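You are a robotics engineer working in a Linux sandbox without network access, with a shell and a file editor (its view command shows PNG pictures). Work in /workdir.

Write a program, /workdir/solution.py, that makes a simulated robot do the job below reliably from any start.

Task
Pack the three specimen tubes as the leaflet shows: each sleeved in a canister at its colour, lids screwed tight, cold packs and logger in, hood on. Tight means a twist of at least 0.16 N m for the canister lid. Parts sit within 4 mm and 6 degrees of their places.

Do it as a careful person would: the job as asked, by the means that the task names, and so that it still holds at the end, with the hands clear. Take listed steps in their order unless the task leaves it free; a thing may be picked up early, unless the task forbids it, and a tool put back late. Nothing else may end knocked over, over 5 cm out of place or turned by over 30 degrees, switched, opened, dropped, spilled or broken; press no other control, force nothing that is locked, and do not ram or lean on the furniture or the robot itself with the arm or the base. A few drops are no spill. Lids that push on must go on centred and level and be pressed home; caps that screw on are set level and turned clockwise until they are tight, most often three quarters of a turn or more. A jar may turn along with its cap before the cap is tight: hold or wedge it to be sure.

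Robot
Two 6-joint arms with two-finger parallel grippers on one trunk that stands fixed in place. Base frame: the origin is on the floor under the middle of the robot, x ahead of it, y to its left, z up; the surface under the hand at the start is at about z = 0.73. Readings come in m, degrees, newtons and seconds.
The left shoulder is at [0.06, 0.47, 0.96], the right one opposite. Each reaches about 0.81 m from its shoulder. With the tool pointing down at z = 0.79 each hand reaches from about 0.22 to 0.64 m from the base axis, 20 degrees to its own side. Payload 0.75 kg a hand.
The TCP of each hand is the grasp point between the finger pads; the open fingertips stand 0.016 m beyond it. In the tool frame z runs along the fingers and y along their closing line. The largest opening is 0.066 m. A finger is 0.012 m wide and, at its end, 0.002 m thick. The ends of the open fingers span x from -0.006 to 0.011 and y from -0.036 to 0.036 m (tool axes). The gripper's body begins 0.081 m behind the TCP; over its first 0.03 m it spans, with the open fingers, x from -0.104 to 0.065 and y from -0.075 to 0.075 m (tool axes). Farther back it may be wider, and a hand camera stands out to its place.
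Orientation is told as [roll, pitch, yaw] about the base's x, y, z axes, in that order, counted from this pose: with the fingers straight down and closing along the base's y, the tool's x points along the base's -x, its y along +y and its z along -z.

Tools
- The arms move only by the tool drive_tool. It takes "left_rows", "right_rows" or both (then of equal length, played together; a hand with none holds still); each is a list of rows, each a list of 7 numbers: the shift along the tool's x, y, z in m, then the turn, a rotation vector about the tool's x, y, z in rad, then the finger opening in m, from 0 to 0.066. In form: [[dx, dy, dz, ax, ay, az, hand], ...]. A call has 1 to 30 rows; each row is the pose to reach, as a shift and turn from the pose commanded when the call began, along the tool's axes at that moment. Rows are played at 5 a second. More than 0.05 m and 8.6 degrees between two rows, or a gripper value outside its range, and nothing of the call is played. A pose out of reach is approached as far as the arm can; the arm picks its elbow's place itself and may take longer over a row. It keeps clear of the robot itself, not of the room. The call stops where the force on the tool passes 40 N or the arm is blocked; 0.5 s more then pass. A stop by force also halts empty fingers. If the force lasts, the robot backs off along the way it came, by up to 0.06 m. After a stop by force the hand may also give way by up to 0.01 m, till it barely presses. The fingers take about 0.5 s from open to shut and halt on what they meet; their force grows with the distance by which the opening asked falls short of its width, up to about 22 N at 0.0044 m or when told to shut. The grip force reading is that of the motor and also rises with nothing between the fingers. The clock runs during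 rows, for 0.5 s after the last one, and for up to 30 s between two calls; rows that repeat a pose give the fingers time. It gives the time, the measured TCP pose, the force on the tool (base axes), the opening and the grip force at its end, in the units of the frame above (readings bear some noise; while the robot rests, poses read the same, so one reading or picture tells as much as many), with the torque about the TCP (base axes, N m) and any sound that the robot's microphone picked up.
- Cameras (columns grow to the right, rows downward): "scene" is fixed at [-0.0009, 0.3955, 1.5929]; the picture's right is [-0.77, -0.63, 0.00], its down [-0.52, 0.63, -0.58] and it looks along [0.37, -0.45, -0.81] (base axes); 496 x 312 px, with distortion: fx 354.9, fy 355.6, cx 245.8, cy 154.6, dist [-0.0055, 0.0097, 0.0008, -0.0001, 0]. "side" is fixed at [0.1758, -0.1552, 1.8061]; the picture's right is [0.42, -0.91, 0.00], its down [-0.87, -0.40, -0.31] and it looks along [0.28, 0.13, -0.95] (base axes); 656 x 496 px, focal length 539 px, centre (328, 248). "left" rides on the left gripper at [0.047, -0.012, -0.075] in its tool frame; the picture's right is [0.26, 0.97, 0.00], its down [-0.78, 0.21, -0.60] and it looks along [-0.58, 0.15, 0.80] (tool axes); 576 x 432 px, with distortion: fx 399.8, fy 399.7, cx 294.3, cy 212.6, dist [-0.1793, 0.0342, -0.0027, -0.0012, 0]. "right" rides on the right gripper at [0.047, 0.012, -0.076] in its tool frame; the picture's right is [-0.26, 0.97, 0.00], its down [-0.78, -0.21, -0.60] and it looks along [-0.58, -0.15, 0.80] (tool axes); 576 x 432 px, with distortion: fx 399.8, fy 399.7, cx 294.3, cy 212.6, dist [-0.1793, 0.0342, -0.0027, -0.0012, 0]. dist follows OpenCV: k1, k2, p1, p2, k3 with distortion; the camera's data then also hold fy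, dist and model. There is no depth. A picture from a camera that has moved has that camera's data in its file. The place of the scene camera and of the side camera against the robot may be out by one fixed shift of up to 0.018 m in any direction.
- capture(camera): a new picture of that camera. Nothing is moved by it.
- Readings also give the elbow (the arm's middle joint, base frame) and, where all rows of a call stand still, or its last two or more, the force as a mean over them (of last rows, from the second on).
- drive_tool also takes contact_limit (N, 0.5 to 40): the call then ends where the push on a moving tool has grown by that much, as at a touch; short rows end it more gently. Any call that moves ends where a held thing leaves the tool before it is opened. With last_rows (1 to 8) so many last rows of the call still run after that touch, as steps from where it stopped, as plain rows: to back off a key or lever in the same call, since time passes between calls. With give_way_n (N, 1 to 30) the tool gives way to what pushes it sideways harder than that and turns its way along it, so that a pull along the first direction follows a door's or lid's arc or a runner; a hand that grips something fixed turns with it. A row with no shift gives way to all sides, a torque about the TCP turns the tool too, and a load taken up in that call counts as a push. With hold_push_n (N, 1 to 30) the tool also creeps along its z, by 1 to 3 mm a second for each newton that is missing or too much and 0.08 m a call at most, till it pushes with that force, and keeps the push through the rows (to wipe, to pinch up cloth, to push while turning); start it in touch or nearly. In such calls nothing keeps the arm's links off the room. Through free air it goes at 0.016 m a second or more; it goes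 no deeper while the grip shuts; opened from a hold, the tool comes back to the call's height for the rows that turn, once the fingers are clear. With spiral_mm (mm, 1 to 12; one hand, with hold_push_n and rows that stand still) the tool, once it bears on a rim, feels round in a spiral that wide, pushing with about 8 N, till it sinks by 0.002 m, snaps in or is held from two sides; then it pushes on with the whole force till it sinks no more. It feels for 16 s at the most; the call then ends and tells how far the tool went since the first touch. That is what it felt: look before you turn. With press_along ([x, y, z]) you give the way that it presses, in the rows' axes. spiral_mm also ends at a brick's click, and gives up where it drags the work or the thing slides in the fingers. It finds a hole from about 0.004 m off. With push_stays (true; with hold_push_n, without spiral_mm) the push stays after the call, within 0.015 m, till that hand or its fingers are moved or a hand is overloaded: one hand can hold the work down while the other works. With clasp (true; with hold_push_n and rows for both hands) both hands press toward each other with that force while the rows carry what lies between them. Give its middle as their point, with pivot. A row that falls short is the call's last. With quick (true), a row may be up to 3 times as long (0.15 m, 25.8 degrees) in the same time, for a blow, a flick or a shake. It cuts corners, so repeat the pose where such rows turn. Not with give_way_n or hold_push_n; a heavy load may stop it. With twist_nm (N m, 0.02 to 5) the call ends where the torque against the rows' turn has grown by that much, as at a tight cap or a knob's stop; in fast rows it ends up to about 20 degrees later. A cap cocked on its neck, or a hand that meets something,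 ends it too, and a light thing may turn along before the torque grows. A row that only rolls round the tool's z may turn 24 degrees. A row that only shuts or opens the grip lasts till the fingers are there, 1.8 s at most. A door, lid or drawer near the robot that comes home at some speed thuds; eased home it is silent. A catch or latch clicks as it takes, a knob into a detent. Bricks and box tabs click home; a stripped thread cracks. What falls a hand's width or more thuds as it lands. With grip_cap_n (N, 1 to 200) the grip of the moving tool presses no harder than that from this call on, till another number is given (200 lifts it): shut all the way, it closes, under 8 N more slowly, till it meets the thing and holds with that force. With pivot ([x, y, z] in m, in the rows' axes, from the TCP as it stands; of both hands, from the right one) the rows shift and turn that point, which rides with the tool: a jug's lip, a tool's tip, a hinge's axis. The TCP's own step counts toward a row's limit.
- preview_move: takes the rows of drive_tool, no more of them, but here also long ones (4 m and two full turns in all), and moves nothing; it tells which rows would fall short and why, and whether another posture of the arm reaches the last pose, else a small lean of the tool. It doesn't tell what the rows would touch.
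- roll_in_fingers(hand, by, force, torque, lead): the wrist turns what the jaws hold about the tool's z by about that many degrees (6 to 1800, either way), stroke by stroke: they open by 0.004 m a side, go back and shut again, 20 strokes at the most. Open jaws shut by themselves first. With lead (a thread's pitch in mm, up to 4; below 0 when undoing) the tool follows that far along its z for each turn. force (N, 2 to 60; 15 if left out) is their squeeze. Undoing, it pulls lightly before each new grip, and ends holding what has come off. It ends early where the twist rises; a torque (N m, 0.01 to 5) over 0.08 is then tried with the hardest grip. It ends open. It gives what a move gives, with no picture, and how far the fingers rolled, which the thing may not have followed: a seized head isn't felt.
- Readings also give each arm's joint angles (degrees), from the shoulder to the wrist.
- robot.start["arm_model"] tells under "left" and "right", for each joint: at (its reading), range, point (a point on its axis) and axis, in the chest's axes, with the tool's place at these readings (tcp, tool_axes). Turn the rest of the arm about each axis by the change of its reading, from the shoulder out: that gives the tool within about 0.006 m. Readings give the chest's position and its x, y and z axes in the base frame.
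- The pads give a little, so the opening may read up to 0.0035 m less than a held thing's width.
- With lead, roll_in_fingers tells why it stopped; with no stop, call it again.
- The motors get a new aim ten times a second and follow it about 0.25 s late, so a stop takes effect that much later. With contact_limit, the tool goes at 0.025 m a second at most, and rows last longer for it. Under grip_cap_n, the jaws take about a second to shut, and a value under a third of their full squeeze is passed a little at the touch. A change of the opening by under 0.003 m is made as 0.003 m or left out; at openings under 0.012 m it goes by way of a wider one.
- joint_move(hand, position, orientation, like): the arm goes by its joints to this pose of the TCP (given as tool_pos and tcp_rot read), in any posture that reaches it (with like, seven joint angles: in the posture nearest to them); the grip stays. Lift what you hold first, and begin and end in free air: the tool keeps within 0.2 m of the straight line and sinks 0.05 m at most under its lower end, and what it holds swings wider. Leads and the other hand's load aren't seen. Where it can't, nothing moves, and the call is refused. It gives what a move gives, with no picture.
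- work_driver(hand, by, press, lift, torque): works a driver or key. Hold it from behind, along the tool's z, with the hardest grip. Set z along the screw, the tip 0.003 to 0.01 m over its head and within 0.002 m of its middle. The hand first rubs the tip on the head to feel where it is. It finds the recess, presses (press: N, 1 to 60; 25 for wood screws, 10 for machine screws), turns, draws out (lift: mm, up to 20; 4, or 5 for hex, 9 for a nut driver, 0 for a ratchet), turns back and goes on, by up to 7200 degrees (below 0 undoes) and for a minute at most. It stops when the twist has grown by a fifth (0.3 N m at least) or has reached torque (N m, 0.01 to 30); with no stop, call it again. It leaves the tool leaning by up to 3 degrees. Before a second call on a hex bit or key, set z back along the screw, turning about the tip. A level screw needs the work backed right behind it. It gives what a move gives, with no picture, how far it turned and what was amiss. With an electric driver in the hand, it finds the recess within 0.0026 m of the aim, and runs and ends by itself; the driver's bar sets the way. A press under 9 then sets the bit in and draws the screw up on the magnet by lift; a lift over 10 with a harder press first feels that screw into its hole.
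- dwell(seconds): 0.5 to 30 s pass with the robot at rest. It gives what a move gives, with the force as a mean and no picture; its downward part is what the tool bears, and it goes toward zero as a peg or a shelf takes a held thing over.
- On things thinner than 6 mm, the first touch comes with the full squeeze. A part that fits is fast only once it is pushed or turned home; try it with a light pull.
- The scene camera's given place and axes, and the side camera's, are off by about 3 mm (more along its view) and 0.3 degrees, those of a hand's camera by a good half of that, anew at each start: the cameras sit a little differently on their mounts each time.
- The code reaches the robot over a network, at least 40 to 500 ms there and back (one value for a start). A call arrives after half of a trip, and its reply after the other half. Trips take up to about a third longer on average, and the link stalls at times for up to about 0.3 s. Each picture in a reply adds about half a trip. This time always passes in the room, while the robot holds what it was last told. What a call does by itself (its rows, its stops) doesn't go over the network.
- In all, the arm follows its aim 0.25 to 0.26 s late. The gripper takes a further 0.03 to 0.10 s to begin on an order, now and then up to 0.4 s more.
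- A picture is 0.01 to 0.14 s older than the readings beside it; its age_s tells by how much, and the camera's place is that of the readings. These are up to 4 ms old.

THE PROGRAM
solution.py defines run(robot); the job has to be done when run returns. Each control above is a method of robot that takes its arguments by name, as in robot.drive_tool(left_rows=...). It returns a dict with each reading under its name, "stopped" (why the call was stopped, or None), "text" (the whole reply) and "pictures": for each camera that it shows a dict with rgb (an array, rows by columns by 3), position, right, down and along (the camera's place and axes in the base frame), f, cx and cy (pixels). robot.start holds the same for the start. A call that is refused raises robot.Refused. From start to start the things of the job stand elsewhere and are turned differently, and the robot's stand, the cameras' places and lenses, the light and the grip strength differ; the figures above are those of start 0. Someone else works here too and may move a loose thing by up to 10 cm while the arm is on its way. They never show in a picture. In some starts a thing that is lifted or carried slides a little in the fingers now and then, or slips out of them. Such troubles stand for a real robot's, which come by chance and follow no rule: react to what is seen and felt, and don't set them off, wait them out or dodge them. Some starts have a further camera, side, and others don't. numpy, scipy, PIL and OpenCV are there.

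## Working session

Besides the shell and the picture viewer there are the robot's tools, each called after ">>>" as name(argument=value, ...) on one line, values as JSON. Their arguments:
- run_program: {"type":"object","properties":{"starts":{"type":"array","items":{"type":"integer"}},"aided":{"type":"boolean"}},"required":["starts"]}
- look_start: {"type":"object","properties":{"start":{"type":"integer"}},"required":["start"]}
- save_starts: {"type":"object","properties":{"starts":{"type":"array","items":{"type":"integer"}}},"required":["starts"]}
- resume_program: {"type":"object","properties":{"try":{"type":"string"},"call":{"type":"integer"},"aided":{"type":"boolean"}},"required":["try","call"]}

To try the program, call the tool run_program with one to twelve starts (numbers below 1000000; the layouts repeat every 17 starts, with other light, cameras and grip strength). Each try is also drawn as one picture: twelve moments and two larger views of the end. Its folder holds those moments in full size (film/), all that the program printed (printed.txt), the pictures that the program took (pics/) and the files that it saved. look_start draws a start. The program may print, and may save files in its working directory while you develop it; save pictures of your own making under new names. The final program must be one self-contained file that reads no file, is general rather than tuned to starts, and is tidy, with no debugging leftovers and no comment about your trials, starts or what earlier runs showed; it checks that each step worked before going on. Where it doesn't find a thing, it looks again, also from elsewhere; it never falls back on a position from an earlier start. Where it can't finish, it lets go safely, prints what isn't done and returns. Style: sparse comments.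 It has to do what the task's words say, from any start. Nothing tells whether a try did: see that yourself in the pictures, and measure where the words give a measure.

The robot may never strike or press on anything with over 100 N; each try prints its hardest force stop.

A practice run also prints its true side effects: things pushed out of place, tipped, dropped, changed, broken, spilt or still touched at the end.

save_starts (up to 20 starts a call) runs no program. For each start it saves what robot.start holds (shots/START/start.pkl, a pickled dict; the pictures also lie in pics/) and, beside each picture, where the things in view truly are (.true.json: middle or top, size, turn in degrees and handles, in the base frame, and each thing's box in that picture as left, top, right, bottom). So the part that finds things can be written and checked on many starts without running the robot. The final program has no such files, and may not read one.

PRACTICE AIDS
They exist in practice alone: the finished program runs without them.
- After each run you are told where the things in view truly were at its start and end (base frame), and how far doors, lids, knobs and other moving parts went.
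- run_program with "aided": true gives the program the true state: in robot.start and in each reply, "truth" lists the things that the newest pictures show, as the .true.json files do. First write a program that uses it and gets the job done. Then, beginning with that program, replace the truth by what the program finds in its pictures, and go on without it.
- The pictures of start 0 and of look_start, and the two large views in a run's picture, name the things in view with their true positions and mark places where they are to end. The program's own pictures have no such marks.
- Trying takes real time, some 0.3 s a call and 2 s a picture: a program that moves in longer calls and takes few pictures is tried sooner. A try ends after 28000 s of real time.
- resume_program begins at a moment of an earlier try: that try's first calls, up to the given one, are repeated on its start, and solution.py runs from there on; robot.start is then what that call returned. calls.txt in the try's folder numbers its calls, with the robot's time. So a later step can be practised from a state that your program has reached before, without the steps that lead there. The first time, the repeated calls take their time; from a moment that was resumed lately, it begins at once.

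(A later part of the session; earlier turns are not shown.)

```bash
cd /workdir && cat src/f_plan.py
```

```text
# ---------------------------------------------------------------- planning

HOVER = 0.014
PLAY = vec(7, 3.5) * MM
STROKE_STEP, STROKE_LIFT = 6 * DEG, 0.035


def over(x):
    return np.maximum(x, 0) ** 2


def strain(q):
    """How awkward joint angles are; inf for none."""
    a = q / DEG
    cost = (0.5 * over((-48 - a[..., 2]) / 8) + over((28 - a[..., 4]) / 15) + over((a[..., 4] - 100) / 12)
            + 0.6 * (a[..., 3] / 100) ** 2 + (a[..., 5] / 130) ** 4
            + 7 * over(1 - np.minimum(q - Q_LOW, Q_HIGH - q) / Q_RESERVE).sum(-1))
    return np.where(np.isnan(cost), np.inf, cost)


class Goal:
    """Where a part is to sit: on the mat, or sunk by depth into the tray or another part.

    It is guided over the last stretch, snug, and may be let go up to drop above its seat.
    """

    def __init__(self, T, depth=0.0, drop=0.0, inside=None, lean=False, snug=None):
        self.T, self.depth, self.drop, self.inside, self.lean = T, depth, drop, inside, lean
        self.snug = depth if snug is None else snug
        self.anchor = inside and inside.T

    def mouth(self, kind):
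        return apply(self.T, (self.snug - kind.half) * EZ)

    def drift(self, kind):
        """How far the mouth of the hole has moved since the goal was set."""
        if not self.inside:
            return np.zeros(3)
        return (apply(self.inside.T @ inv(self.anchor), self.mouth(kind)) - self.mouth(kind)) * (1, 1, 0)

    def seated(self, part):
        """The seated pose that is nearest to the part's own."""
        poses = self.T @ part.kind.turns
        return shifted(poses[np.argmax(poses[:, :3, 0] @ part.T[:3, 0])], self.drift(part.kind))

    def offset(self, part):
        """How far a part is beside and above its seat, and its angle to it."""
        d = gap(part.T, self.seated(part))
        angle = between(part.T[:3, 2], EZ) if part.kind.round else norm(d[3:])
        return norm(d[:2]), d[2], angle

    def holds(self, part):
        beside, above, angle = self.offset(part)
        return beside < 4 * MM and abs(above) < 3 * MM and angle < 5.5 * DEG

    def way_out(self, T):
        return T[..., :3, 2] if self.lean else EZ

    def variants(self, kind):
        """Poses at which the part may be let go, how far above its seat they are and what that costs."""
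        found = [(self.T, 0.0, 0.0)]
        for angle in (-3, -5, -7, -9, -11, -13, 3, 5, 7, 9, 11, 13) * self.lean:
            rise = self.depth - min(0.02, 0.005 + 0.0013 / math.tan(abs(angle) * DEG))
            mouth = apply(self.T, (self.depth - kind.half - 0.008) * EZ)
            T = turned(shifted(self.T, rise * EZ), mouth, rot(self.T[:3, 0] * angle * DEG))
            found.append((T, rise, 2 + abs(angle) / 2))
        poses, rises, costs = (np.repeat(column, len(kind.turns), 0) for column in map(np.array, zip(*found)))
        return poses @ np.tile(kind.turns, (len(found), 1, 1)), rises, costs


class Way:
    """One way for an arm to hold a part at a pose."""

    def __init__(self, arm, grip, width, T, opening, goal=None, rise=0.0):
        self.arm, self.grip, self.width, self.T, self.opening = arm, grip, width, T, opening
        self.goal, self.rise = goal, rise


class Ways:
    """For each grip the cheapest way to take a part at a goal or to leave it there.

    floor is a lower bound on each grip's cost, exact once check has tested that grip for collisions.
    slack is how much closer than usual the fingers may come to other things.
    """

    def __init__(self, arm, kind, goal, obstacles, slack, grips=None, extra=0.0):
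        self.arm, self.goal, self.obstacles, self.slack = arm, goal, obstacles, slack
        self.grips, self.widths, costs = grips or (kind.grips, kind.widths, kind.costs / 2)
        self.poses, self.rises, pose_costs = goal.variants(kind)
        tilt = between(np.einsum('vij,gj->gvi', self.poses[:, :3, :3], self.grips[:, :3, 2]), -EZ)
        self.costs = np.full(tilt.shape, np.inf)
        g, v = np.nonzero(tilt < 78 * DEG)
        tools = self.poses[v] @ self.grips[g]
        cost = strain(arm.solve(tools))
        fine = cost < np.inf
        g, v, tools, cost = g[fine], v[fine], tools[fine], cost[fine]
        lifted = shifted(tools, (goal.depth + HOVER - self.rises[v])[:, None] * goal.way_out(self.poses[v]))
        cost = np.maximum(cost, np.maximum(strain(arm.solve(lifted)), strain(arm.solve(backed(tools, 0.04)))))
        self.costs[g, v] = cost + 0.6 * (tilt[g, v] / (45 * DEG)) ** 2 + costs[g] + pose_costs[v] + extra
        self.floor = self.costs.min(1)
        self.best = {}

    def check(self, g):
        self.floor[g], self.best[g] = np.inf, None
        openings = np.minimum(self.widths[g] + 2 * PLAY, FULL_OPEN)
        drops = np.arange(0, self.goal.drop + 1e-6, 0.004)
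        order = np.argsort(self.costs[g])
        for batch in np.array_split(order, len(order) // 4 + 1):
            batch = batch[self.costs[g, batch] < self.floor[g]]
            if not len(batch):
                break
            poses = self.poses[batch, None]
            poses = shifted(poses, drops[:, None] * self.goal.way_out(poses))
            q = self.arm.solve(poses @ self.grips[g])
            shut = clearance(apply(poses @ self.grips[g], finger_points(self.widths[g])), 0.0, self.obstacles, 0.01)
            for k, opening in enumerate(openings):
                room = np.minimum(shut, clearance(*self.arm.spheres(q, opening), self.obstacles, 0.01))
                room = np.nan_to_num(room + self.slack) / MM
                cost = self.costs[g, batch, None] + drops / 0.012 + over((6 - room) / 4) + 0.5 * k
                cost[(room < 1.2) | np.isnan(q[..., 0]) | (self.rises[batch, None] * drops > 0)] = np.inf
                i, j = np.unravel_index(cost.argmin(), cost.shape)
                if cost[i, j] < self.floor[g]:
                    self.floor[g] = cost[i, j]
                    self.best[g] = Way(self.arm, self.grips[g], self.widths[g], poses[i, j], opening, self.goal,
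                                       self.rises[batch[i]] + drops[j])
                if self.floor[g] < self.costs[g, batch[0]] + 0.5:
                    break


class InHand:
    """Stands in for the Ways to take a part that an arm already holds."""

    def __init__(self, arm):
        self.arm, self.floor, self.grips = arm, np.zeros(1), inv(arm.hold)[None]
        self.best = {0: Way(arm, inv(arm.hold), arm.width, None, min(arm.width + 0.014, FULL_OPEN))}


def cheapest(tables, bound=np.inf, barred=()):
    """The cost and the ways of the grip that suits all tables best, if that costs less than bound."""
    while True:
        total = sum(table.floor for table in tables)
        total[list(barred)] = np.inf
        g = int(total.argmin())
        if total[g] >= bound:
            return np.inf, None, None
        unchecked = [table for table in tables if g not in table.best]
        if not unchecked:
            return total[g], [table.best[g] for table in tables], g
        unchecked[0].check(g)


def alike(grips, grip):
    return (norm(grips[:, :3, 3] - grip[:3, 3]) < 0.007) & (norm(grips[:, :3, 1:3] - grip[:3, 1:3]).max(1) < 0.15)


def ranked(table, count, bound):
    """The cheapest ways that differ clearly from each other, with their costs."""
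    found, barred = [], []
    while len(found) < count:
        cost, ways, _ = cheapest([table], bound, barred)
        if ways is None:
            break
        found.append((cost, ways[0]))
        barred += list(np.flatnonzero(alike(table.grips, ways[0].grip)))
    return found


class Plan:
    """How to take a part, and then either where to leave it or how to pass it to the other hand."""

    def __init__(self, cost=np.inf, take=None, leave=None, meet=None):
        self.cost, self.take, self.leave, self.meet = cost, take, leave, meet


class Planner:
    def __init__(self, sight, arms):
        self.sight, self.arms = sight, arms
        self.unseen = [Body(slab(ZONE[:, 0] / MM, ZONE[:, 1] / MM, 0, 135, SLATE))]
        self.slack = 0.0

    def obstacles(self, *without):
        room = self.sight.fixtures + [LEAFLET] + [Body(PEDESTAL, arm.base) for arm in self.arms]
        return [b for b in room + self.sight.parts + self.unseen if b not in without]

    def where_it_is(self, part):
        """The goal that describes a resting part: depth is how far it has to rise to be free."""
        rises = np.arange(0.01, 0.1, 0.004)
        holders = self.sight.fixtures + [p for p in self.sight.parts if p.placed and p is not part]
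        room = clearance(apply(shifted(part.T, rises[:, None] * EZ), part.kind.skin), 0.0, holders)
        return Goal(part.T, rises[np.argmax(room > 0.006)] - 0.004)

    def spots(self, part):
        """Free places on the mat to stand a part on, the handiest for both arms first."""
        xy = grid(np.arange(-0.16, 0.11, 0.015), np.arange(-0.2, 0.33, 0.015))
        room = clearance(np.c_[xy, np.full(len(xy), 0.021)][:, None], 0.0, self.obstacles(part, MAT, TABLE), 0.08)
        reach = np.max([norm(xy - arm.base[:2, 3]) for arm in self.arms], 0)
        cost = np.where(room > norm(part.shape.hi[:2]) + 0.008, reach - 1.5 * room, np.inf)
        for _ in range(4):
            k = cost.argmin()
            if cost[k] < np.inf:
                for yaw in [0] if part.kind.round else np.arange(0, 360 / len(part.kind.turns), 30) * DEG:
                    yield Goal(pose(np.r_[xy[k], MAT_TOP * MM + part.kind.half], rz(yaw)))
            cost[norm(xy - xy[k]) < 0.06] = np.inf

    def plan(self, part, goal, barred=()):
        """The cheapest start toward a goal: straight, by way of the mat, or from hand to hand."""
        kind = part.kind
        table = functools.partial(Ways, kind=kind, obstacles=self.obstacles(part), slack=min(self.slack, 0.004))
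        arms = [part.holder] if part.holder else self.arms
        held = part.holder and (inv(part.holder.hold)[None], [part.holder.width], np.zeros(1))
        start = None if held else self.where_it_is(part)
        takes = {arm: InHand(arm) if held else table(arm, goal=start) for arm in arms}
        for way in barred:
            if way.arm in takes and not held:
                near = alike(kind.grips, way.grip)
                takes[way.arm].costs[near] += 1
                takes[way.arm].floor[near] += 1
        finals = {arm: table(arm, goal=goal) for arm in self.arms}
        best = Plan()
        for arm in arms:
            final = table(arm, goal=goal, grips=held) if held else finals[arm]
            cost, ways, _ = cheapest([takes[arm], final], min(best.cost, 24))
            best = Plan(cost, *ways) if ways else best
        onward = {arm: [finals[arm]] for arm in self.arms}
        if best.cost > kind.detour + 1 and kind is not HOOD:
            for spot in self.spots(part) if kind.stands else ():
                rest = min(cheapest([table(arm, goal=spot), finals[arm]], 12)[0] for arm in self.arms)
                if rest + kind.detour > best.cost:
                    continue
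                for arm in arms:
                    leave = table(arm, goal=spot, grips=held, extra=rest + kind.detour)
                    cost, ways, _ = cheapest([takes[arm], leave], min(best.cost, 20))
                    best = Plan(cost, *ways) if ways else best
                if len(onward[arms[0].other]) < 2 and rest < np.inf:
                    for arm in self.arms:
                        onward[arm].append(table(arm, goal=spot, extra=rest + kind.detour))
                if best.cost < rest + kind.detour + 1.2 < kind.detour + 4:
                    break
            for arm in arms:
                best = self.passing(kind, takes[arm], onward[arm.other], best)
        return best

    def passing(self, kind, takes, onward, best):
        """A plan that passes the part to the other hand, if there is one better than best."""
        toll = 3.0 if not kind.stands else 5.0
        gives = ranked(takes, 40, min(best.cost - toll, 8))
        if not gives:
            return best
        bound = min(best.cost - toll - gives[0][0], 22)
        gets = [found for table in onward for found in ranked(table, 40, bound)]
        giver = takes.arm
        pairs = sorted(((a + b + toll, give, get) for a, give in gives for b, get in gets), key=lambda p: p[0])
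        tries = 0
        for cost, give, get in pairs:
            if cost > best.cost - 0.3 or tries > 12:
                break
            grips = kind.turns @ get.grip
            grips = grips[between(grips[:, :3, 2], give.grip[:3, 2]) > 60 * DEG]
            if not len(grips) or norm(grips[:, :3, 3] - give.grip[:3, 3]).max() < 0.014:
                continue
            pts = apply(grips, np.vstack([finger_points(get.width), finger_points(get.width + 0.014), PALM]))
            room = clearance(pts, 0.0, [Body(gripper_shape(round(w, 3)), give.grip)
                                        for w in (give.width, give.opening)], 0.012) / MM
            if room.max() < 4.5:
                continue
            tries += 1
            awkward, T, k = self.meeting(giver, give.grip, grips[room >= 4.5], over((11 - room[room >= 4.5]) / 5))
            if cost + awkward < best.cost:
                meet = Way(giver.other, grips[room >= 4.5][k], get.width, T, get.width + 0.014)
                best = Plan(cost + awkward, give, meet=meet)
        return best

    def meeting(self, giver, grip, others, costs):
        """The handiest pose in the air for a part in one grip to be taken by one of the others."""
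        middle = (giver.base[:3, 3] + giver.other.base[:3, 3]) / 2
        places = vec(middle[0], middle[1], 0) + grid((0.26, 0.33), (-0.06, 0, 0.06), (0.24,))
        R = leaning(*(grid(np.arange(-20, 141, 20) * -giver.side, np.arange(0, 111, 18), np.arange(-90, 91, 22.5))
                      * DEG).T)
        tools = pose(places[:, None], R).reshape(-1, 4, 4)
        first = giver.solve(tools)
        handy = np.maximum(strain(first), strain(giver.solve(backed(tools, 0.06)))) < 2
        tools, first = tools[handy], first[handy]
        parts = tools @ inv(grip)
        taking = parts[:, None] @ others
        second = giver.other.solve(taking)
        cost = (strain(first)[:, None] + np.maximum(strain(second), strain(giver.other.solve(backed(taking, 0.07))))
                + costs + 0.15 * between(parts[:, :3, 2], EZ)[:, None] ** 2)
        for i, k in zip(*np.unravel_index(np.argsort(cost, None)[:30], cost.shape)):
            if cost[i, k] == np.inf:
                break
            room = [clearance(*arm.spheres(q, 0.04), self.obstacles(giver.part))
                    for arm, q in ((giver, first[i]), (giver.other, second[i, k]))]
            apart = clearance(giver.other.links(second[i, k]), LINK_RADII, giver.bodies(first[i], 0.04))
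            if min(room) > 0.03 and apart > 0.02:
                return cost[i, k] / 2, parts[i], k
        return np.inf, None, None

    def raised(self, arm, q, rise):
        """A tool pose higher than at q, drawn in as far as the arm needs; None if there is none."""
        T = shifted(arm.tool(q), rise * EZ)
        inward = unit((arm.base[:3, 3] - T[:3, 3]) * (1, 1, 0))
        found = shifted(T, np.arange(0, 1.5 * rise, 0.01)[:, None] * inward)
        found = found[strain(arm.solve(found)) < max(strain(q), 3) + 1]
        return found[0] if len(found) else None

    def route(self, arm, goal, margin=0.02):
        """Rows of joint angles on a free way to goal: straight up, across and straight down.

        None if there is no such way, or if the other arm is within a margin of the goal.
        """
        obstacles = self.obstacles(arm.part) + arm.other.bodies()
        load = (arm.hold, arm.part.kind) if arm.part else ()
        opening = arm.width if arm.part else max(arm.width, arm.opening)

        def room(q):
            return clearance(*arm.spheres(q, opening, *load), obstacles, 0.025)

        def exits(q, sideways):
            """Straight ways out from q, each with its cost and the room at its end."""
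            here, start = room(q), arm.tool(q)
            ends = [(rise, self.raised(arm, q, rise)) for rise in (0.025, 0.05, 0.08, 0.12, 0.17, 0.23)]
            if sideways:
                ways = [-start[:3, 2], unit(EZ - start[:3, 2]), *unit(rz(np.arange(6) * 60 * DEG)[:, :, 0] + 0.3 * EZ)]
                ends += [(2 * length, shifted(start, length * way)) for way in ways for length in (0.05, 0.11)]
            found = [(0.0, q[None], here)]
            for cost, T in ends:
                rows = np.full((1, 6), np.nan) if T is None else arm.line(start, T, 0.02)
                rooms = room(rows) if not np.isnan(rows).any() else [-1]
                if min(rooms) > min(here - 0.002, 0.006):
                    found.append((cost, np.vstack([q, rows]), rooms[-1]))
            return found

        def free(a, b, near_a, near_b):
            q = np.linspace(a, b, 3 + int(np.abs(b - a) @ vec(50, 50, 35, 15, 18, 8)))
            at = arm.tool(q)[:, :3, 3]
            need = np.minimum(near_a - 0.002 + 0.2 * norm(at - at[0]), near_b - 0.002 + 0.2 * norm(at - at[-1]))
            return np.all(room(q) >= np.minimum(need, 0.02))

        if clearance(*arm.spheres(goal, opening, *load), arm.other.bodies(), margin) < margin:
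            return None
        for sideways in (False, True):
            ups, downs = exits(arm.q, sideways), exits(goal, sideways)
            pairs = sorted(itertools.product(ups, downs), key=lambda p: sum(c - 6 * min(r, 0.015) for c, _, r in p))
            for (_, up, a), (_, down, b) in pairs[:80]:
                if free(up[-1], down[-1], a, b):
                    return np.vstack([up[1:], arm.swing(up[-1], down[-1]), down[-2::-1]])
            vias = np.array([arm.home, self.tucked(arm, goal), self.tucked(arm, arm.q)])
            if sideways:
                scatter = np.random.default_rng(0).normal(0, 20 * DEG, (12, 1, 6))
                vias = np.clip((vias + scatter).reshape(-1, 6), Q_LOW + 0.1, Q_HIGH - 0.1)
            for via in vias[room(vias) > 0.02]:
                up = next((rows for _, rows, r in ups if free(rows[-1], via, r, 0.025)), None)
                down = up is not None and next((rows for _, rows, r in downs if free(via, rows[-1], 0.025, r)), False)
                if down is not False:
                    return np.vstack([up[1:], arm.swing(up[-1], via), arm.swing(via, down[-1]), down[-2::-1]])
        return None

    def tucked(self, arm, q):
        return np.r_[q[0], arm.home[1:3], q[3] / 2, (q[4] + arm.home[4]) / 2, q[5]]

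    def way_back(self, arm, T, opening, part, shy=False):
        """A tool pose clear of a part, from which open fingers slide straight onto it to T."""
        found, up = [], unit(EZ - T[2, 1] * T[:3, 1])
        for share, length in itertools.product((0, 0.35, 0.7, 1), (0.065, 0.05, 0.035)):
            back = unit(share * up - (1 - share) * T[:3, 2]) * length
            q = arm.solve(shifted(T, np.linspace(0.2, 1, 5)[:, None] * back))
            if not np.isnan(q).any():
                spheres = arm.spheres(q, opening)
                room = min(clearance(*spheres, self.obstacles(part), 0.01).min(),
                           clearance(*spheres, arm.other.bodies() * shy, 0.02).min() - 0.01)
                free = clearance(spheres[0][-1], spheres[1], [part], 0.015)
                found.append((share - 25 * length - 400 * room - 100 * free + 0.3 * strain(q[-1]), back))
        if not found:
            raise Setback(f'no room for the {arm.name} hand at the {part.kind.name}')
        return shifted(T, min(found, key=lambda f: f[0])[1])

    def stroke(self, lid):
        """An arm and its tool poses for the longest handy clockwise turn of a lid."""
        yaws = -np.arange(0, 2 * math.pi - 1e-6, STROKE_STEP)
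        high = (np.abs(apply(LID.grips, vec(2, 0, 4) * MM)[:, 2] - 0.01) < 1e-6) & (LID.costs < 0.1)
        grips = LID.grips[high & (LID.grips[:, 2, 2] < -0.4)]
        tools = pose(lid.at, rz(yaws)) @ grips[:, None]
        runs = []
        for arm in self.arms:
            q = arm.solve(tools)
            cost = np.maximum(strain(q), strain(arm.solve(shifted(tools, STROKE_LIFT * EZ))))
            fine = cost < 4
            fine[fine] = clearance(*arm.spheres(q[fine], 0.062), self.obstacles(lid), 0.01) > 3 * MM
            for g, start in zip(*np.nonzero(fine)):
                span = (start + np.arange(26)) % len(yaws)
                smooth = np.r_[True, np.abs(np.diff(q[g, span], axis=0)).max(1) < 20 * DEG]
                span = span[:np.argmin(np.r_[fine[g, span] & smooth, False])]
                price = 3 * between(grips[g, :3, 2], -EZ) + 0.5 * cost[g, span].mean() - len(span) / 4
                runs.append((price, arm, tools[g, span]))
        runs = [run for run in runs if len(run[2]) > 4]
        if not runs:
            raise Setback('no room to turn the lid')
        return min(runs, key=lambda run: run[0])[1:]

    def lay_down(self, arm):
        """A tool pose at which what the arm holds rests on a free place, upright if it can be."""
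        part, behind = arm.part, -arm.hold[2, :3]
        ups = [EZ, -EZ, unit(behind * (1, 1, 0))] if part.kind.round else np.vstack([EYE, -EYE])
        rests = np.array([resting(part.kind, up) for up in ups if up @ behind > 0.2])
        places = grid(np.arange(-0.17, 0.11, 0.025), np.arange(-0.4, 0.41, 0.025), [MAT_TOP * MM])
        poses = (pose(places[:, None], rz(np.arange(0, 360, 45) * DEG))[:, :, None] @ rests).reshape(-1, 4, 4)
        tools = poses @ inv(arm.hold)
        q = arm.solve(tools)
        cost = np.maximum(strain(q), strain(arm.solve(shifted(tools, 0.03 * EZ))))
        fine = np.flatnonzero(cost < 4)
        room = np.minimum(clearance(apply(poses[fine], part.kind.skin), 0.0, self.obstacles(part, MAT, TABLE)),
                          3 * clearance(*arm.spheres(q[fine], min(arm.width + 0.014, FULL_OPEN)), self.obstacles(part)))
        if not np.any(room > 0.004):
            raise Setback(f'no room to set the {part.kind.name} down')
        merit = room - 0.003 * cost[fine] + 0.02 * poses[fine, 2, 2] - 0.03 * np.abs(poses[fine, 1, 3])
        return tools[fine[np.argmax(merit - (room <= 0.004))]]

    def poke(self, part, points, sides=(0,)):
        """An arm, its opening and tool poses that lead a fingertip through points; only the last touches the part.

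        sides are the fingers that may do it: 0 for both of them shut, 1 or -1 for one of the open ones.
        """
        R = leaning(*(grid(np.arange(-180, 180, 30), np.arange(0, 61, 10), np.arange(-180, 180, 15)) * DEG).T)
        found = []
        for arm, side in itertools.product(self.arms, sides):
            tools = pose(np.array(points) - (R @ (FINGERTIP + side * FULL_OPEN / 2 * EY))[:, None], R[:, None])
            q = arm.solve(tools)
            cost = strain(q).max(1) + 2 * between(R[:, :, 2], -EZ) ** 2
            best = np.argsort(cost)[:min(np.isfinite(cost).sum(), 700)]
            pts, radii = arm.spheres(q[best], abs(side) * FULL_OPEN)
            room = np.minimum(clearance(pts, radii, self.obstacles(part), 0.008).min(1),
                              clearance(pts[:, :-1], radii, [part], 0.008).min(1))
            found += [(cost[k] + over((0.008 - r) / 0.003), arm, abs(side) * FULL_OPEN, tools[k])
                      for k, r in zip(best, room) if r > 0.002]
        if not found:
            raise Setback(f'no room to push the {part.kind.name}')
        return min(found, key=lambda f: f[0])[1:]

    def slide_for(self, part):
        """The shift that a flat cold pack needs to lie level and back from the table's edge, or None."""
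        if part.kind is not PACK or abs(part.T[2, 1]) < 0.9 or part.at[2] > 0.0155:
            return None
        along, across = unit(part.T[:3, [0, 2]].T * (1, 1, 0))
        snug = MAT_X[0] * MM - PACK.half
        if abs(across[0]) > 0.7 and part.at[0] < snug - 0.003:
            return across / across[0] * (snug + 0.002 - part.at[0])
        level = between(np.abs(part.T[:3, 1]), EZ) < 2 * DEG and part.at[2] < 0.011
        if level and (part.at[0] < snug + 0.004 or clearance(apply(part.T, PACK.skin), 0.0, [MAT]) > 0.004):
            return None
        flat = pose(np.r_[part.at[:2], 0.01], np.c_[along, np.cross(across, along), across])
        for length, way in itertools.product(np.arange(0.008, 0.05, 0.004), (across, -across, along, -along)):
            there = shifted(flat, length * way)
            if there[0, 3] > snug and clearance(apply(there, PACK.skin), 0.0, self.obstacles(part, TABLE)) > 0.008:
                return length * way
        return None

    def vantages(self, arm, target, taste, others=(), distances=(0.2, 0.25, 0.3, 0.36, 0.42)):
        """A few joint angles from which the hand's camera sees target; taste prices direction and distance."""
        outward = target - arm.base[:3, 3]
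        turns = grid(np.arange(-75, 76, 15), np.arange(-40, 71, 10), np.arange(-75, 76, 25)) * DEG
        R = leaning(math.atan2(outward[1], outward[0]) + turns[:, 0], turns[:, 1], turns[:, 2])
        views = R @ arm.mount[:3, :3] @ unit(vec(0, -0.1, 1))
        far = np.array(distances)[:, None]
        eyes = target - far[..., None] * views
        q = arm.solve(pose(eyes - R @ arm.mount[:3, 3], R))
        cost = 0.5 * strain(q) + np.nan_to_num(taste(views, far, q) + 0.25 * norm(q - arm.q))
        camera = arm.tool() @ arm.mount
        to = target - camera[:3, 3]
        aimed = between(unit(to), camera[:3, :3] @ unit(vec(0, -0.15, 1))) < 17 * DEG
        cost = np.r_[cost.ravel(), taste(unit(to), norm(to), arm.q) - 0.5 if aimed else np.inf]
        q, eyes = np.vstack([q.reshape(-1, 6), arm.q]), np.vstack([eyes.reshape(-1, 3), camera[:3, 3]])
        order = np.argsort(cost)[:min(np.isfinite(cost).sum(), 1500)]
        marks, given = target + grid(*[(-0.012, 0.012)] * 3), []
        for batch in np.array_split(order, len(order) // 20 + 1):
            room = clearance(*arm.spheres(q[batch], FULL_OPEN), self.obstacles() + list(others), 0.04)
            for k in batch[room > 0.032]:
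                met = trace(list(others) + [LEAFLET] + [p for p in self.sight.parts if p.kind is HOOD and not p.holder
                                                        and norm(p.at[:2] - target[:2]) > 0.14],
                            eyes[k], unit(marks - eyes[k]))[0]
                if np.mean(met < norm(marks - eyes[k]) - 0.015) < 0.3 and all(norm(eyes[k] - e) > 0.05 for e in given):
                    yield arm.q if k == len(q) - 1 else q[k]
                    given.append(eyes[k])
                    if len(given) > 4:
                        return
```

```bash
cd /workdir && sed -n 308,336p src/g_job.py; cat ru2.py; cat cs.py; cat n.sh; cat src/z_dev.py
```

```text
            check(giver.glide(backed(start, length)))
            room = clearance(apply(giver.tool(), finger_points(giver.width)), 0.0, [part])
            note('  gave', round(room / MM), giver.force)  #dev
            if room > 0.006:
                break
        self.measure(taker, [self.sight.look(taker), self.sight.look(giver)])

    def post_watcher(self, arm, target, postures):
        """Brings the other hand's camera to where it sees target from the side; False if it can't get there."""
        closing = unit(arm.tool()[:3, 1] * (1, 1, 0))
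        watcher, distance = arm.other, 0.14 + 1.3 * arm.part.shape.radius

        def taste(views, far, q):
            across = 1 - (unit(views * (1, 1, 0)) @ closing) ** 2
            return 8 * (between(views, -EZ) - 55 * DEG) ** 2 + 1.2 * across + ((far - distance) / 0.1) ** 2

        watcher.opening = FULL_OPEN
        bodies = [body for q in postures for body in arm.bodies(q)]
        return any(self.travel(watcher, q) for q in self.planner.vantages(watcher, target, taste, bodies))

    def put(self, part, way):
        """Lowers the part into its place under the eyes of both hands, and lets go."""
        arm, goal, kind = way.arm, way.goal, part.kind

        def tool_at(height, aside=0):
            """The tool's pose with the part so high above its seat."""
            shift = (height - way.rise) * goal.way_out(way.T) + goal.drift(kind) + aside
            return shifted(way.T, shift) @ inv(arm.hold)

from ru import *
rows=[]
TR={250:pose(vec(-155,-24,33)*MM,rx(-113*DEG)@rz(90*DEG)),305:pose(vec(-154,-95,33)*MM,rx(114*DEG)@rz(90*DEG)),252:pose(vec(-129,-60,29)*MM,ry(115*DEG)@rz(-90*DEG)),279:pose(vec(-129,-60,29)*MM,ry(115*DEG)@rz(-90*DEG)),334:pose(vec(-156,-60,46)*MM,rz(-90*DEG))}
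for c in cases('015_start7','015_start10','015_start13','015_start16','015_start3'):
    if c['tag']=='below' and c['i'] in TR and c['kinds'][0]=='logger':
        S=sight(c); row=[]; best=None
        for F in (EYE,rz(np.pi)):
            p=Part(LOGGER,TR[c['i']]@pose(R=F)); e=S.fit(p,c['pics'],LOOSE*.3,3); cm=S.colour_match(p,c['pics']); print(c['i'],round(e,2),round(cm,2),p.seen,show(p.T))
            if best is None or e>best[0]: best=(e,p)
        p=best[1]
        for pic in c['pics']:
            im=cv2.resize((255*(pic.rgb[...,::-1]/255.)**.55).astype(np.uint8),None,fx=2,fy=2,interpolation=cv2.INTER_CUBIC)
            o=Outline(pic,S.bodies(pic,p),[p],4.); o.search(pic,5); sup=o.pull(np.zeros(len(o)),.5+o.blur)[1]
            for u,s in zip(o.uv,sup): cv2.circle(im,tuple(np.round(u*2+.5).astype(int).tolist()),1,(0,int(255*s),int(255*(1-s))),-1)
            u,v=(pic.project(p.at)*2).astype(int); row.append(cv2.getRectSubPix(im,(300,300),(float(u),float(v))))
        rows.append(np.vstack(row))
cv2.imwrite('o.png',np.hstack(rows))
# replays runs and saves the pictures and state at each hunt_below / scan hunt / reconsider, with the truth
import sys,types,pickle,numpy as np,cv2,dev
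for folder in sys.argv[1:]:
    M=types.ModuleType('M'); sys.modules['M']=M; exec(open(folder+'/solution.py').read(),M.__dict__)
    r=M.Replay(folder); OUT=[]; o=dev.off(int(folder.split('start')[1])%17)+[.455,-.07,.73]
    def save(S,tag,kinds,pics,at):
        truth={}
        for l in r.log[max(0,r.i-12):r.i]:
            if not isinstance(l[2],str):
                for t in l[2].get('truth',[]):
                    if any(k.name.split()[-1] in t['name'] for k in kinds): truth[(t['name'],*np.round(t['centre'],2))]=(t['name'],np.round((t['centre']-o)*1000),t['yaw'],t['tilt'])
        OUT.append(dict(run=folder[5:],i=r.i,tag=tag,kinds=[k.name for k in kinds],at=at,truth=list(truth.values()),tray=S.tray.shape,parts=[(p.kind.name,p.T,p.placed) for p in S.parts],pics=list(pics)))
    a=M.Sight.hunt_below
    def f(S,lost,pics): save(S,'below',[lost.kind],pics,lost.T); return a(S,lost,pics)
    M.Sight.hunt_below=f
    b=M.Sight.reconsider
    def g(S,part,pics): save(S,'again',[part.kind],pics,part.T); return b(S,part,pics)
    M.Sight.reconsider=g
    c=M.Scout.hunt; n=[0]
    def h(J,kinds,pics,box=M.ZONE):
        if isinstance(kinds,list):
            n[0]+=1
            if n[0]>9: raise M.Done('enough')
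            save(J.sight,'scan',kinds,pics,box)
        return c(J,kinds,pics,box)
    M.Scout.hunt=h
    try: M.run_final(M.Rec(r))
    except BaseException as e: print('ended',repr(e))
    pickle.dump(OUT,open(folder+'/cases.pkl','wb')); print(folder,len(OUT),flush=True)
#!/bin/bash
grep -v '^#\|^servo\|^seed\|^homes\|flip\|^calib\|^move\|^found\|^settle\|^at grip' /workdir/runs/$1/notes.txt | sed 's/  */ /g'
# ---- dev only
import pickle, time, os, sys
np.set_printoptions(precision=2, suppress=True, linewidth=200)
NOTES = []
def note(*a):
    s = ' '.join(str(x) for x in a); NOTES.append(s)
    if os.environ.get('V'): print(s)
def show(T):
    e = Rotation.from_matrix(T[:3, :3])
    return '(%.1f %.1f %.1f | yaw %.1f tilt %.1f)' % (*(T[:3, 3] / MM), math.atan2(T[1, 0], T[0, 0]) / DEG, between(T[:3, 2], EZ) / DEG)
def mmdeg(d): return np.round(np.r_[d[:3] / MM, d[3:] / DEG], 1)
def overlay(sight, pic, chosen=None, s=1.5):
    im = cv2.resize(pic.rgb[..., ::-1].copy(), None, fx=s, fy=s, interpolation=cv2.INTER_CUBIC)
    B = sight.bodies(pic, *(chosen or []))
    for ch, col in ((sight.fixtures, (255, 255, 0)), (chosen or sight.parts, (255, 0, 255))):
        if ch:
            for u in Outline(pic, B, ch, 4.0).uv: cv2.circle(im, tuple(np.round(((u + 0.5) * s - 0.5) * 8).astype(int).tolist()), 6, col, -1, cv2.LINE_AA, 3)
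    return im
class Rec:
    def __init__(self, robot):
        self.r, self.start, self.Refused, self.log = robot, robot.start, robot.Refused, []
    def __getattr__(self, name):
        def f(**k):
            try: rep = getattr(self.r, name)(**k)
            except self.Refused as e:
                self.log.append((name, k, str(e))); note('REFUSED', name, e); raise
            c = dict(rep); c['pictures'] = {n: {a: b for a, b in p.items() if a != 'rgb'} for n, p in (rep.get('pictures') or {}).items()}
            self.log.append((name, k, c)); NOTES.append('#%d %s %s' % (len(self.log), name, k.get('camera') or rep.get('stopped') or ''))
            return rep
        return f
class Done(BaseException): pass
class Replay:
    class Refused(Exception): pass
    def __init__(self, folder):
        import glob
        self.start, self.log = pickle.load(open(folder + '/log.pkl', 'rb')); self.i = 0
        files = sorted(glob.glob(folder + '/pics/*.png'), key=lambda f: int(f.split('/')[-1].split('_')[0]))
        files = [f for f in files if not f.split('/')[-1].startswith('000_')]
        self.files = dict(zip([i for i, l in enumerate(self.log) if l[0] == 'capture'], files)); self.stop = 1e9
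    def reply(self, i):
        n, k, rep = self.log[i]
        if n == 'capture': rep['pictures'][k['camera']]['rgb'] = cv2.imread(self.files[i])[..., ::-1]
        return rep
    def __getattr__(self, name):
        def f(**k):
            if self.i >= min(len(self.log), self.stop): raise Done('end')
            n, k0, rep = self.log[self.i]
            if n != name or set(k) != set(k0): raise Done('diverged at %d: %s %s vs %s %s' % (self.i + 1, name, list(k), n, list(k0)))
            self.i += 1
            if isinstance(rep, str): raise self.Refused(rep)
            return self.reply(self.i - 1)
        return f
def recorded(main):
    def run(robot):
        import traceback
        r = Rec(robot); t = time.process_time()
        try: main(r)
        except Exception as e: print('CRASH', repr(e)[:100]); NOTES.append(traceback.format_exc())
        finally:
            pickle.dump((dict(robot.start), r.log), open('log.pkl', 'wb')); open('notes.txt', 'w').write('\n'.join(NOTES) + '\n')
            print('cpu %.0f' % (time.process_time() - t), 'setbacks', sum('SETBACK' in n for n in NOTES))
    return run
if 'run' in globals(): run_final = run; run = recorded(run)
```

```bash
cd /workdir && export OMP_NUM_THREADS=1 && cat src/b_shape.py | sed -n 1,309p
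```

```text
# ---------------------------------------------------------------- shapes, built from convex solids (sizes in mm)

def rect(lx, ly, x=0.0, y=0.0, cut=0.0):
    a, b = lx / 2, ly / 2
    ring = [(a, -b), (a, b), (-a, b), (-a, -b)]
    if cut:
        ring = [(a, cut - b), (a, b - cut), (a - cut, b), (cut - a, b),
                (-a, b - cut), (-a, cut - b), (cut - a, -b), (a - cut, -b)]
    return np.array(ring) + (x, y)


def circle(d, x=0.0, y=0.0):
    t = np.arange(32) * math.pi / 16
    return np.c_[np.cos(t), np.sin(t)] * d / 2 * 1.003 + (x, y)


class Solid:
    """A convex frustum from the outline low at z0 to the outline high at z1."""

    def __init__(self, low, z0, z1, top, wall=None, high=None, edges='blw'):
        high = low if high is None else high
        n = len(low)
        self.low = np.c_[low, np.full(n, z0)] / 1000
        self.high = np.c_[high, np.full(n, z1)] / 1000
        self.round, self.edges = n > 16, edges
        side = unit(np.cross(np.roll(self.low, -1, 0) - self.low, self.high - self.low))
        self.normals = np.vstack([side, EZ, -EZ])
        self.offsets = np.r_[np.sum(side * self.low, 1), z1 / 1000, -z0 / 1000]
        self.top = vec(*top)
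        self.wall = self.top * 0.55 if wall is None else vec(*wall)
        self.corners = np.vstack([self.low, self.high])
        self.middle, self.half = (self.corners.max(0) + self.corners.min(0)) / 2, np.ptp(self.corners, axis=0) / 2

    def span(self, eye, dirs):
        """Where rays enter and leave, and through which faces."""
        slope = dirs @ self.normals.T
        slope[np.abs(slope) < 1e-9] = 1e-9
        t = (self.offsets - self.normals @ eye) / slope
        enter, leave = np.where(slope < 0, t, -9.0), np.where(slope > 0, t, 9.0)
        i, j, k = enter.argmax(1), leave.argmin(1), np.arange(len(t))
        return enter[k, i], leave[k, j], i, j

    def distance(self, pts):
        """Signed distance of points from the box or cylinder round the solid."""
        d = np.abs(pts - self.middle)
        if self.round:
            d = np.stack([norm(d[..., :2]) - self.half[0], d[..., 2] - self.half[2]], -1)
        else:
            d = d - self.half
        return norm(np.maximum(d, 0)) + np.minimum(d.max(-1), 0)

    def lines(self, eye):
        """Edges as pairs of end points; b, l and w in edges stand for bottom, lid and wall."""
        out = [np.stack([ring, np.roll(ring, -1, 0)], 1)
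               for ring, key in ((self.low, 'b'), (self.high, 'l')) if key in self.edges]
        if 'w' in self.edges and not self.round:
            out.append(np.stack([self.low, self.high], 1))
        elif 'w' in self.edges:
            a, b = self.low.mean(0), self.high.mean(0)
            ra, rb = norm(self.low[0] - a) / 1.003, norm(self.high[0] - b) / 1.003
            d = eye - a
            c = (ra + (rb - ra) * d[2] / (b[2] - a[2])) / max(math.hypot(d[0], d[1]), 1e-9)
            if abs(c) < 1:
                for sign in (1, -1):
                    e = rz(math.atan2(d[1], d[0]) + sign * math.acos(c))[:, 0]
                    out.append(np.array([[a + ra * e, b + rb * e]]))
        return out


class Shape:
    """Solids less holes."""

    def __init__(self, solids, holes=()):
        self.solids, self.holes = list(solids), list(holes)
        self.corners = np.vstack([s.corners for s in self.solids])
        self.lo, self.hi = self.corners.min(0), self.corners.max(0)
        self.middle = (self.lo + self.hi) / 2
        self.radius = norm(self.corners - self.middle).max()
        self.round = any(s.round for s in self.solids)

    def trace(self, T, eye, dirs):
        """Distance (inf for a miss) and colour of what unit rays meet."""
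        far, colour = np.full(len(dirs), np.inf), np.zeros((len(dirs), 3))
        eye, dirs = (eye - T[:3, 3]) @ T[:3, :3], dirs @ T[:3, :3]
        safe = np.where(np.abs(dirs) < 1e-9, 1e-9, dirs)
        a, b = (self.lo - eye) / safe, (self.hi - eye) / safe
        rays = np.flatnonzero(np.maximum(a, b).min(1) > np.maximum(np.minimum(a, b).max(1), 0))
        if not len(rays):
            return far, colour
        parts, n = self.solids + self.holes, len(self.solids)
        enter, leave, first, last = map(np.array, zip(*(s.span(eye, dirs[rays]) for s in parts)))
        t = np.vstack([enter[:n], leave[n:]])
        good = (enter < leave) & (t > 0.004)
        if self.holes:
            inside = (enter[None] < t[:, None] + 1e-6) & (t[:, None] + 1e-6 < leave[None])
            good &= inside[:, :n].any(1) & ~inside[:, n:].any(1)
        t = np.where(good, t, np.inf)
        best = t.argmin(0)
        far[rays] = t.min(0)
        for k in np.unique(best):
            m, s = best == k, parts[k]
            up = (s.normals[first[k, m]] if k < n else -s.normals[last[k, m]]) @ T[2, :3]
            colour[rays[m]] = s.wall + np.clip(up, -0.3, 1)[:, None] * (s.top - s.wall)
        return far, colour

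    def lines(self, T, eye):
        eye = (eye - T[:3, 3]) @ T[:3, :3]
        found = [g for s in self.solids + self.holes for g in s.lines(eye)]
        return apply(T, np.vstack(found)) if found else np.zeros((0, 2, 3))


class Body:
    """A shape at a pose; slop is how far its edges may lie from the model's, None for a mere occluder."""

    def __init__(self, shape, T=pose(), slop=None):
        self.shape, self.T, self.slop = shape, T, slop

    @property
    def at(self):
        return self.T[:3, 3]


def clearance(pts, radii, bodies, limit=0.05):
    """Least distance of each set of spheres from the bodies, up to limit."""
    least = np.full(pts.shape[:-1], limit)
    for body in bodies:
        local = (pts - body.T[:3, 3]) @ body.T[:3, :3]
        near = np.maximum(body.shape.lo - local, local - body.shape.hi).max(-1) - radii < limit
        if near.any():
            d = np.min([solid.distance(local[near]) for solid in body.shape.solids], 0)
            least[near] = np.minimum(least[near], d - np.broadcast_to(radii, near.shape)[near])
    return least.min(-1)


def trace(bodies, eye, dirs):
    """Distance, colour and index of the nearest body along each ray (-1 for none)."""
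    far, colour, who = np.full(len(dirs), np.inf), np.zeros((len(dirs), 3)), np.full(len(dirs), -1)
    for k, body in enumerate(bodies):
        to = apply(body.T, body.shape.middle) - eye
        rays = np.flatnonzero(to @ to - np.maximum(dirs @ to, 0) ** 2 < body.shape.radius ** 2)
        if len(rays):
            t, c = body.shape.trace(body.T, eye, dirs[rays])
            m = t < far[rays]
            far[rays[m]], colour[rays[m]], who[rays[m]] = t[m], c[m], k
    return far, colour, who


# ---------------------------------------------------------------- pictures

TONE_AXES = np.array([[1 / 3, 1 / 3, 1 / 3], [1.0, -1.0, 0.0], [0.5, 0.5, -1.0]])


def tone(rgb):
    """Log brightness and two log colour ratios."""
    return np.log(np.maximum(rgb, 0) + 20.0) @ TONE_AXES.T


class Picture:
    def __init__(self, data):
        self.rgb = np.ascontiguousarray(data['rgb'], np.uint8)
        self.h, self.w = self.rgb.shape[:2]
        self.f = vec(data['f'], data.get('fy', data['f']))
        self.c = vec(data['cx'], data['cy'])
        self.dist = np.asarray(data.get('dist', np.zeros(5)), float)
        u, _, vt = np.linalg.svd(np.array([data['right'], data['down'], data['along']], float).T)
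        self.read = pose(data['position'], u @ vt)
        self.T = self.read
        self.screens, self.mask = [], None

    def bend(self, xy):
        k1, k2, p1, p2, k3 = self.dist
        x, y = xy[..., 0], xy[..., 1]
        r = x * x + y * y
        g = 1 + r * (k1 + r * (k2 + r * k3))
        return np.stack([x * g + 2 * p1 * x * y + p2 * (r + 2 * x * x),
                         y * g + p1 * (r + 2 * y * y) + 2 * p2 * x * y], -1)

    def project(self, pts, T=None):
        """Pixels of points; far outside the picture for what lies beside or behind the camera."""
        T = self.T if T is None else T
        p = (pts - T[:3, 3]) @ T[:3, :3]
        xy = p[..., :2] / np.maximum(p[..., 2:], 1e-4)
        wild = (np.abs(xy).max(-1) > 1.25) | (p[..., 2] < 0.01)
        return np.where(wild[..., None], -999.0, self.bend(np.clip(xy, -2, 2)) * self.f + self.c)

    def rays(self, uv):
        want = (np.asarray(uv, float) - self.c) / self.f
        xy = want.copy()
        for _ in range(10):
            xy += want - self.bend(xy)
        d = np.c_[xy, np.ones(len(xy))]
        return unit(d) @ self.T[:3, :3].T

    def within(self, uv, margin=2):
        u, v = uv[..., 0], uv[..., 1]
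        return (u > margin) & (u < self.w - 1 - margin) & (v > margin) & (v < self.h - 1 - margin)

    def sample(self, uv, image=None):
        """Colours at pixels given as rows by columns by 2."""
        uv = uv.astype(np.float32)
        return cv2.remap(self.rgb if image is None else image, uv[..., 0], uv[..., 1],
                         cv2.INTER_LINEAR, borderMode=cv2.BORDER_REPLICATE).astype(np.float32)


class Outline:
    """Points on the edges of the chosen bodies that should show in a picture, with the colour step across each.

    If lenient, what lies behind the bodies may be lighter or darker than expected.
    """

    def __init__(self, pic, bodies, chosen, pitch=5.0, lenient=False):
        eye = pic.T[:3, 3]
        pts, along, owner = [], [], []
        for body in chosen:
            ends = body.shape.lines(body.T, eye)
            d = ends[:, 1] - ends[:, 0]
            mid = ends.mean(1) - eye
            seen = norm(np.cross(d, mid)) / np.maximum(norm(mid), 0.05) ** 2 * pic.f[0]
            total = np.r_[0, np.cumsum(seen / pitch)]
            at = np.arange(0.5, total[-1])
            i = np.searchsorted(total, at) - 1
            pts.append(ends[i, 0] + d[i] * ((at - total[i]) / (total[i + 1] - total[i]))[:, None])
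            along.append(unit(d[i]))
            owner.append(np.full(len(i), bodies.index(body)))
        self.pts, along, self.owner = map(np.concatenate, (pts, along, owner))
        self.uv = pic.project(self.pts)
        self.normal = unit((pic.project(self.pts + 1e-4 * along) - self.uv)[:, ::-1] * (-1, 1))
        self.keep(pic.within(self.uv, 4))
        n = len(self.pts)
        rays = pic.rays(np.vstack([self.uv + s * self.normal for s in (-0.7, 0.7, -2.0, 2.0)]))
        far, colour, who = trace(bodies, eye, rays)
        far, who, shade = far.reshape(4, n), who.reshape(4, n), tone(colour).reshape(4, n, 3)
        reach = norm(self.pts - eye)
        slack = 0.0015 + 3 * reach / pic.f[0]
        slop = np.array([b.slop for b in bodies] + [0.0], float)
        self.scale = pic.f[0] / reach
        self.blur = np.hypot(slop[self.owner] * self.scale, 0.6)
        self.step, mine = shade[1] - shade[0], who[:2] == self.owner
        self.flip_cost = np.where(~mine.all(0) & lenient, 0.25, 2)
        self.sides, self.inner = shade[2:].transpose(1, 0, 2), (who[2:] == self.owner).T
        slack = slack + mine * np.array([b.shape.round for b in bodies])[self.owner] * np.sqrt(0.05 / self.scale)
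        own = mine & (np.abs(far[:2] - reach) < slack)
        clean = norm(shade[3] - shade[2] - self.step) < 0.8 * norm(self.step)
        screened = np.isnan(slop[who]) & (far < reach)
        self.keep(own.any(0) & (far[:2] > reach - slack).all(0) & ~screened.any(0) & clean
                  & (norm(self.step) > 0.16))

    def __len__(self):
        return len(self.pts)

    def keep(self, mask):
        for name, value in vars(self).items():
            setattr(self, name, value[mask])

    def search(self, pic, reach):
        """For each point the offsets (px) of edges across it and how well each matches."""
        offsets = np.arange(-int(reach) - 2, int(reach) + 2.1, 0.5)
        line = self.uv[:, None] + offsets[None, :, None] * self.normal[:, None]
        tangent = self.normal[:, None, ::-1] * (1, -1)
        rgb = sum(pic.sample(line + s * tangent) for s in (-1.5, 0, 1.5)) / 3
        shade = tone(rgb)
        step = shade[:, 8:] - shade[:, :-8]
        size, want = norm(step), norm(self.step)[:, None]
        agree = np.einsum('nkc,nc->nk', step, self.step) / (size * want + 1e-9)
        flipped = np.einsum('nkc,nc->nk', step, self.step * (-1, 1, 1)) / (size * want + 1e-9)
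        agree = np.maximum(agree, flipped - self.flip_cost[:, None])
        match = np.clip(size / (0.1 + 0.3 * want), 0, 1) ** 2 * np.clip(0.4 + 0.6 * agree, 0.03, 1) ** 2
        root = np.sqrt(rgb + 4)
        slope = norm(root[:, 5:-1] - root[:, 1:-5])
        a, b, c = slope[:, :-2], slope[:, 1:-1], slope[:, 2:]
        match = np.where((b >= a) & (b > c) & pic.within(line[:, 4:-4]), match, 0)
        where = offsets[4:-4] + 0.25 * np.clip((c - a) / (2 * b - a - c + 1e-9), -1, 1)
        best = np.argsort(-match, axis=1)[:, :6]
        self.found, self.match = np.take_along_axis(where, best, 1), np.take_along_axis(match, best, 1)

    def pull(self, at, spread):
        """Offset from at to the edge that each point most likely belongs to, and the trust in it."""
        miss = self.found - at[:, None]
        like = self.match * np.exp(-0.5 * (miss / spread[:, None]) ** 2)
        total = like.sum(1) + 1e-12
        return (like * miss).sum(1) / total, like.max(1) / (total + 0.15)

    def rates(self, pic, centre):
        """Pixels along the normal for a nudge of the points about centre."""
        g = np.sum((pic.project(self.pts + 1e-5 * EYE[:, None]) - self.uv) * self.normal, 2).T / 1e-5
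        return np.c_[g, np.cross(self.pts - centre, g)]


def align(terms, prior, offset, doubt):
    """The nudge that lays outlines on their edges, the information in them and the support of each point.

    terms are (outline, rates, picture); the pose is offset from where prior (an information matrix) has it,
    and doubt (a covariance) is how far off it may be.
    """
    spreads = [np.sqrt(np.einsum('ni,ij,nj->n', J, doubt, J)) for _, J, _ in terms]
    for (outline, _, pic), spread in zip(terms, spreads):
        outline.search(pic, min(40, 4 + 2.5 * np.percentile(spread, 80)))
    d = np.zeros(6)
    for share in (1, 0.7, 0.5, 0.35, 0.25, 0.2):
        A, b = np.zeros((6, 6)), -prior @ (offset + d)
        for (outline, J, _), spread in zip(terms, spreads):
            width = np.hypot(share * spread, outline.blur)
            miss, trust = outline.pull(J @ d, 1.3 * width)
            w = trust / width ** 2 / 6
            A, b = A + J.T @ (J * w[:, None]), b + J.T @ (w * miss)
        d += np.linalg.solve(A + prior, b)
    return d, A, np.concatenate([o.pull(J @ d, 0.5 + o.blur)[1] for o, J, _ in terms])
```

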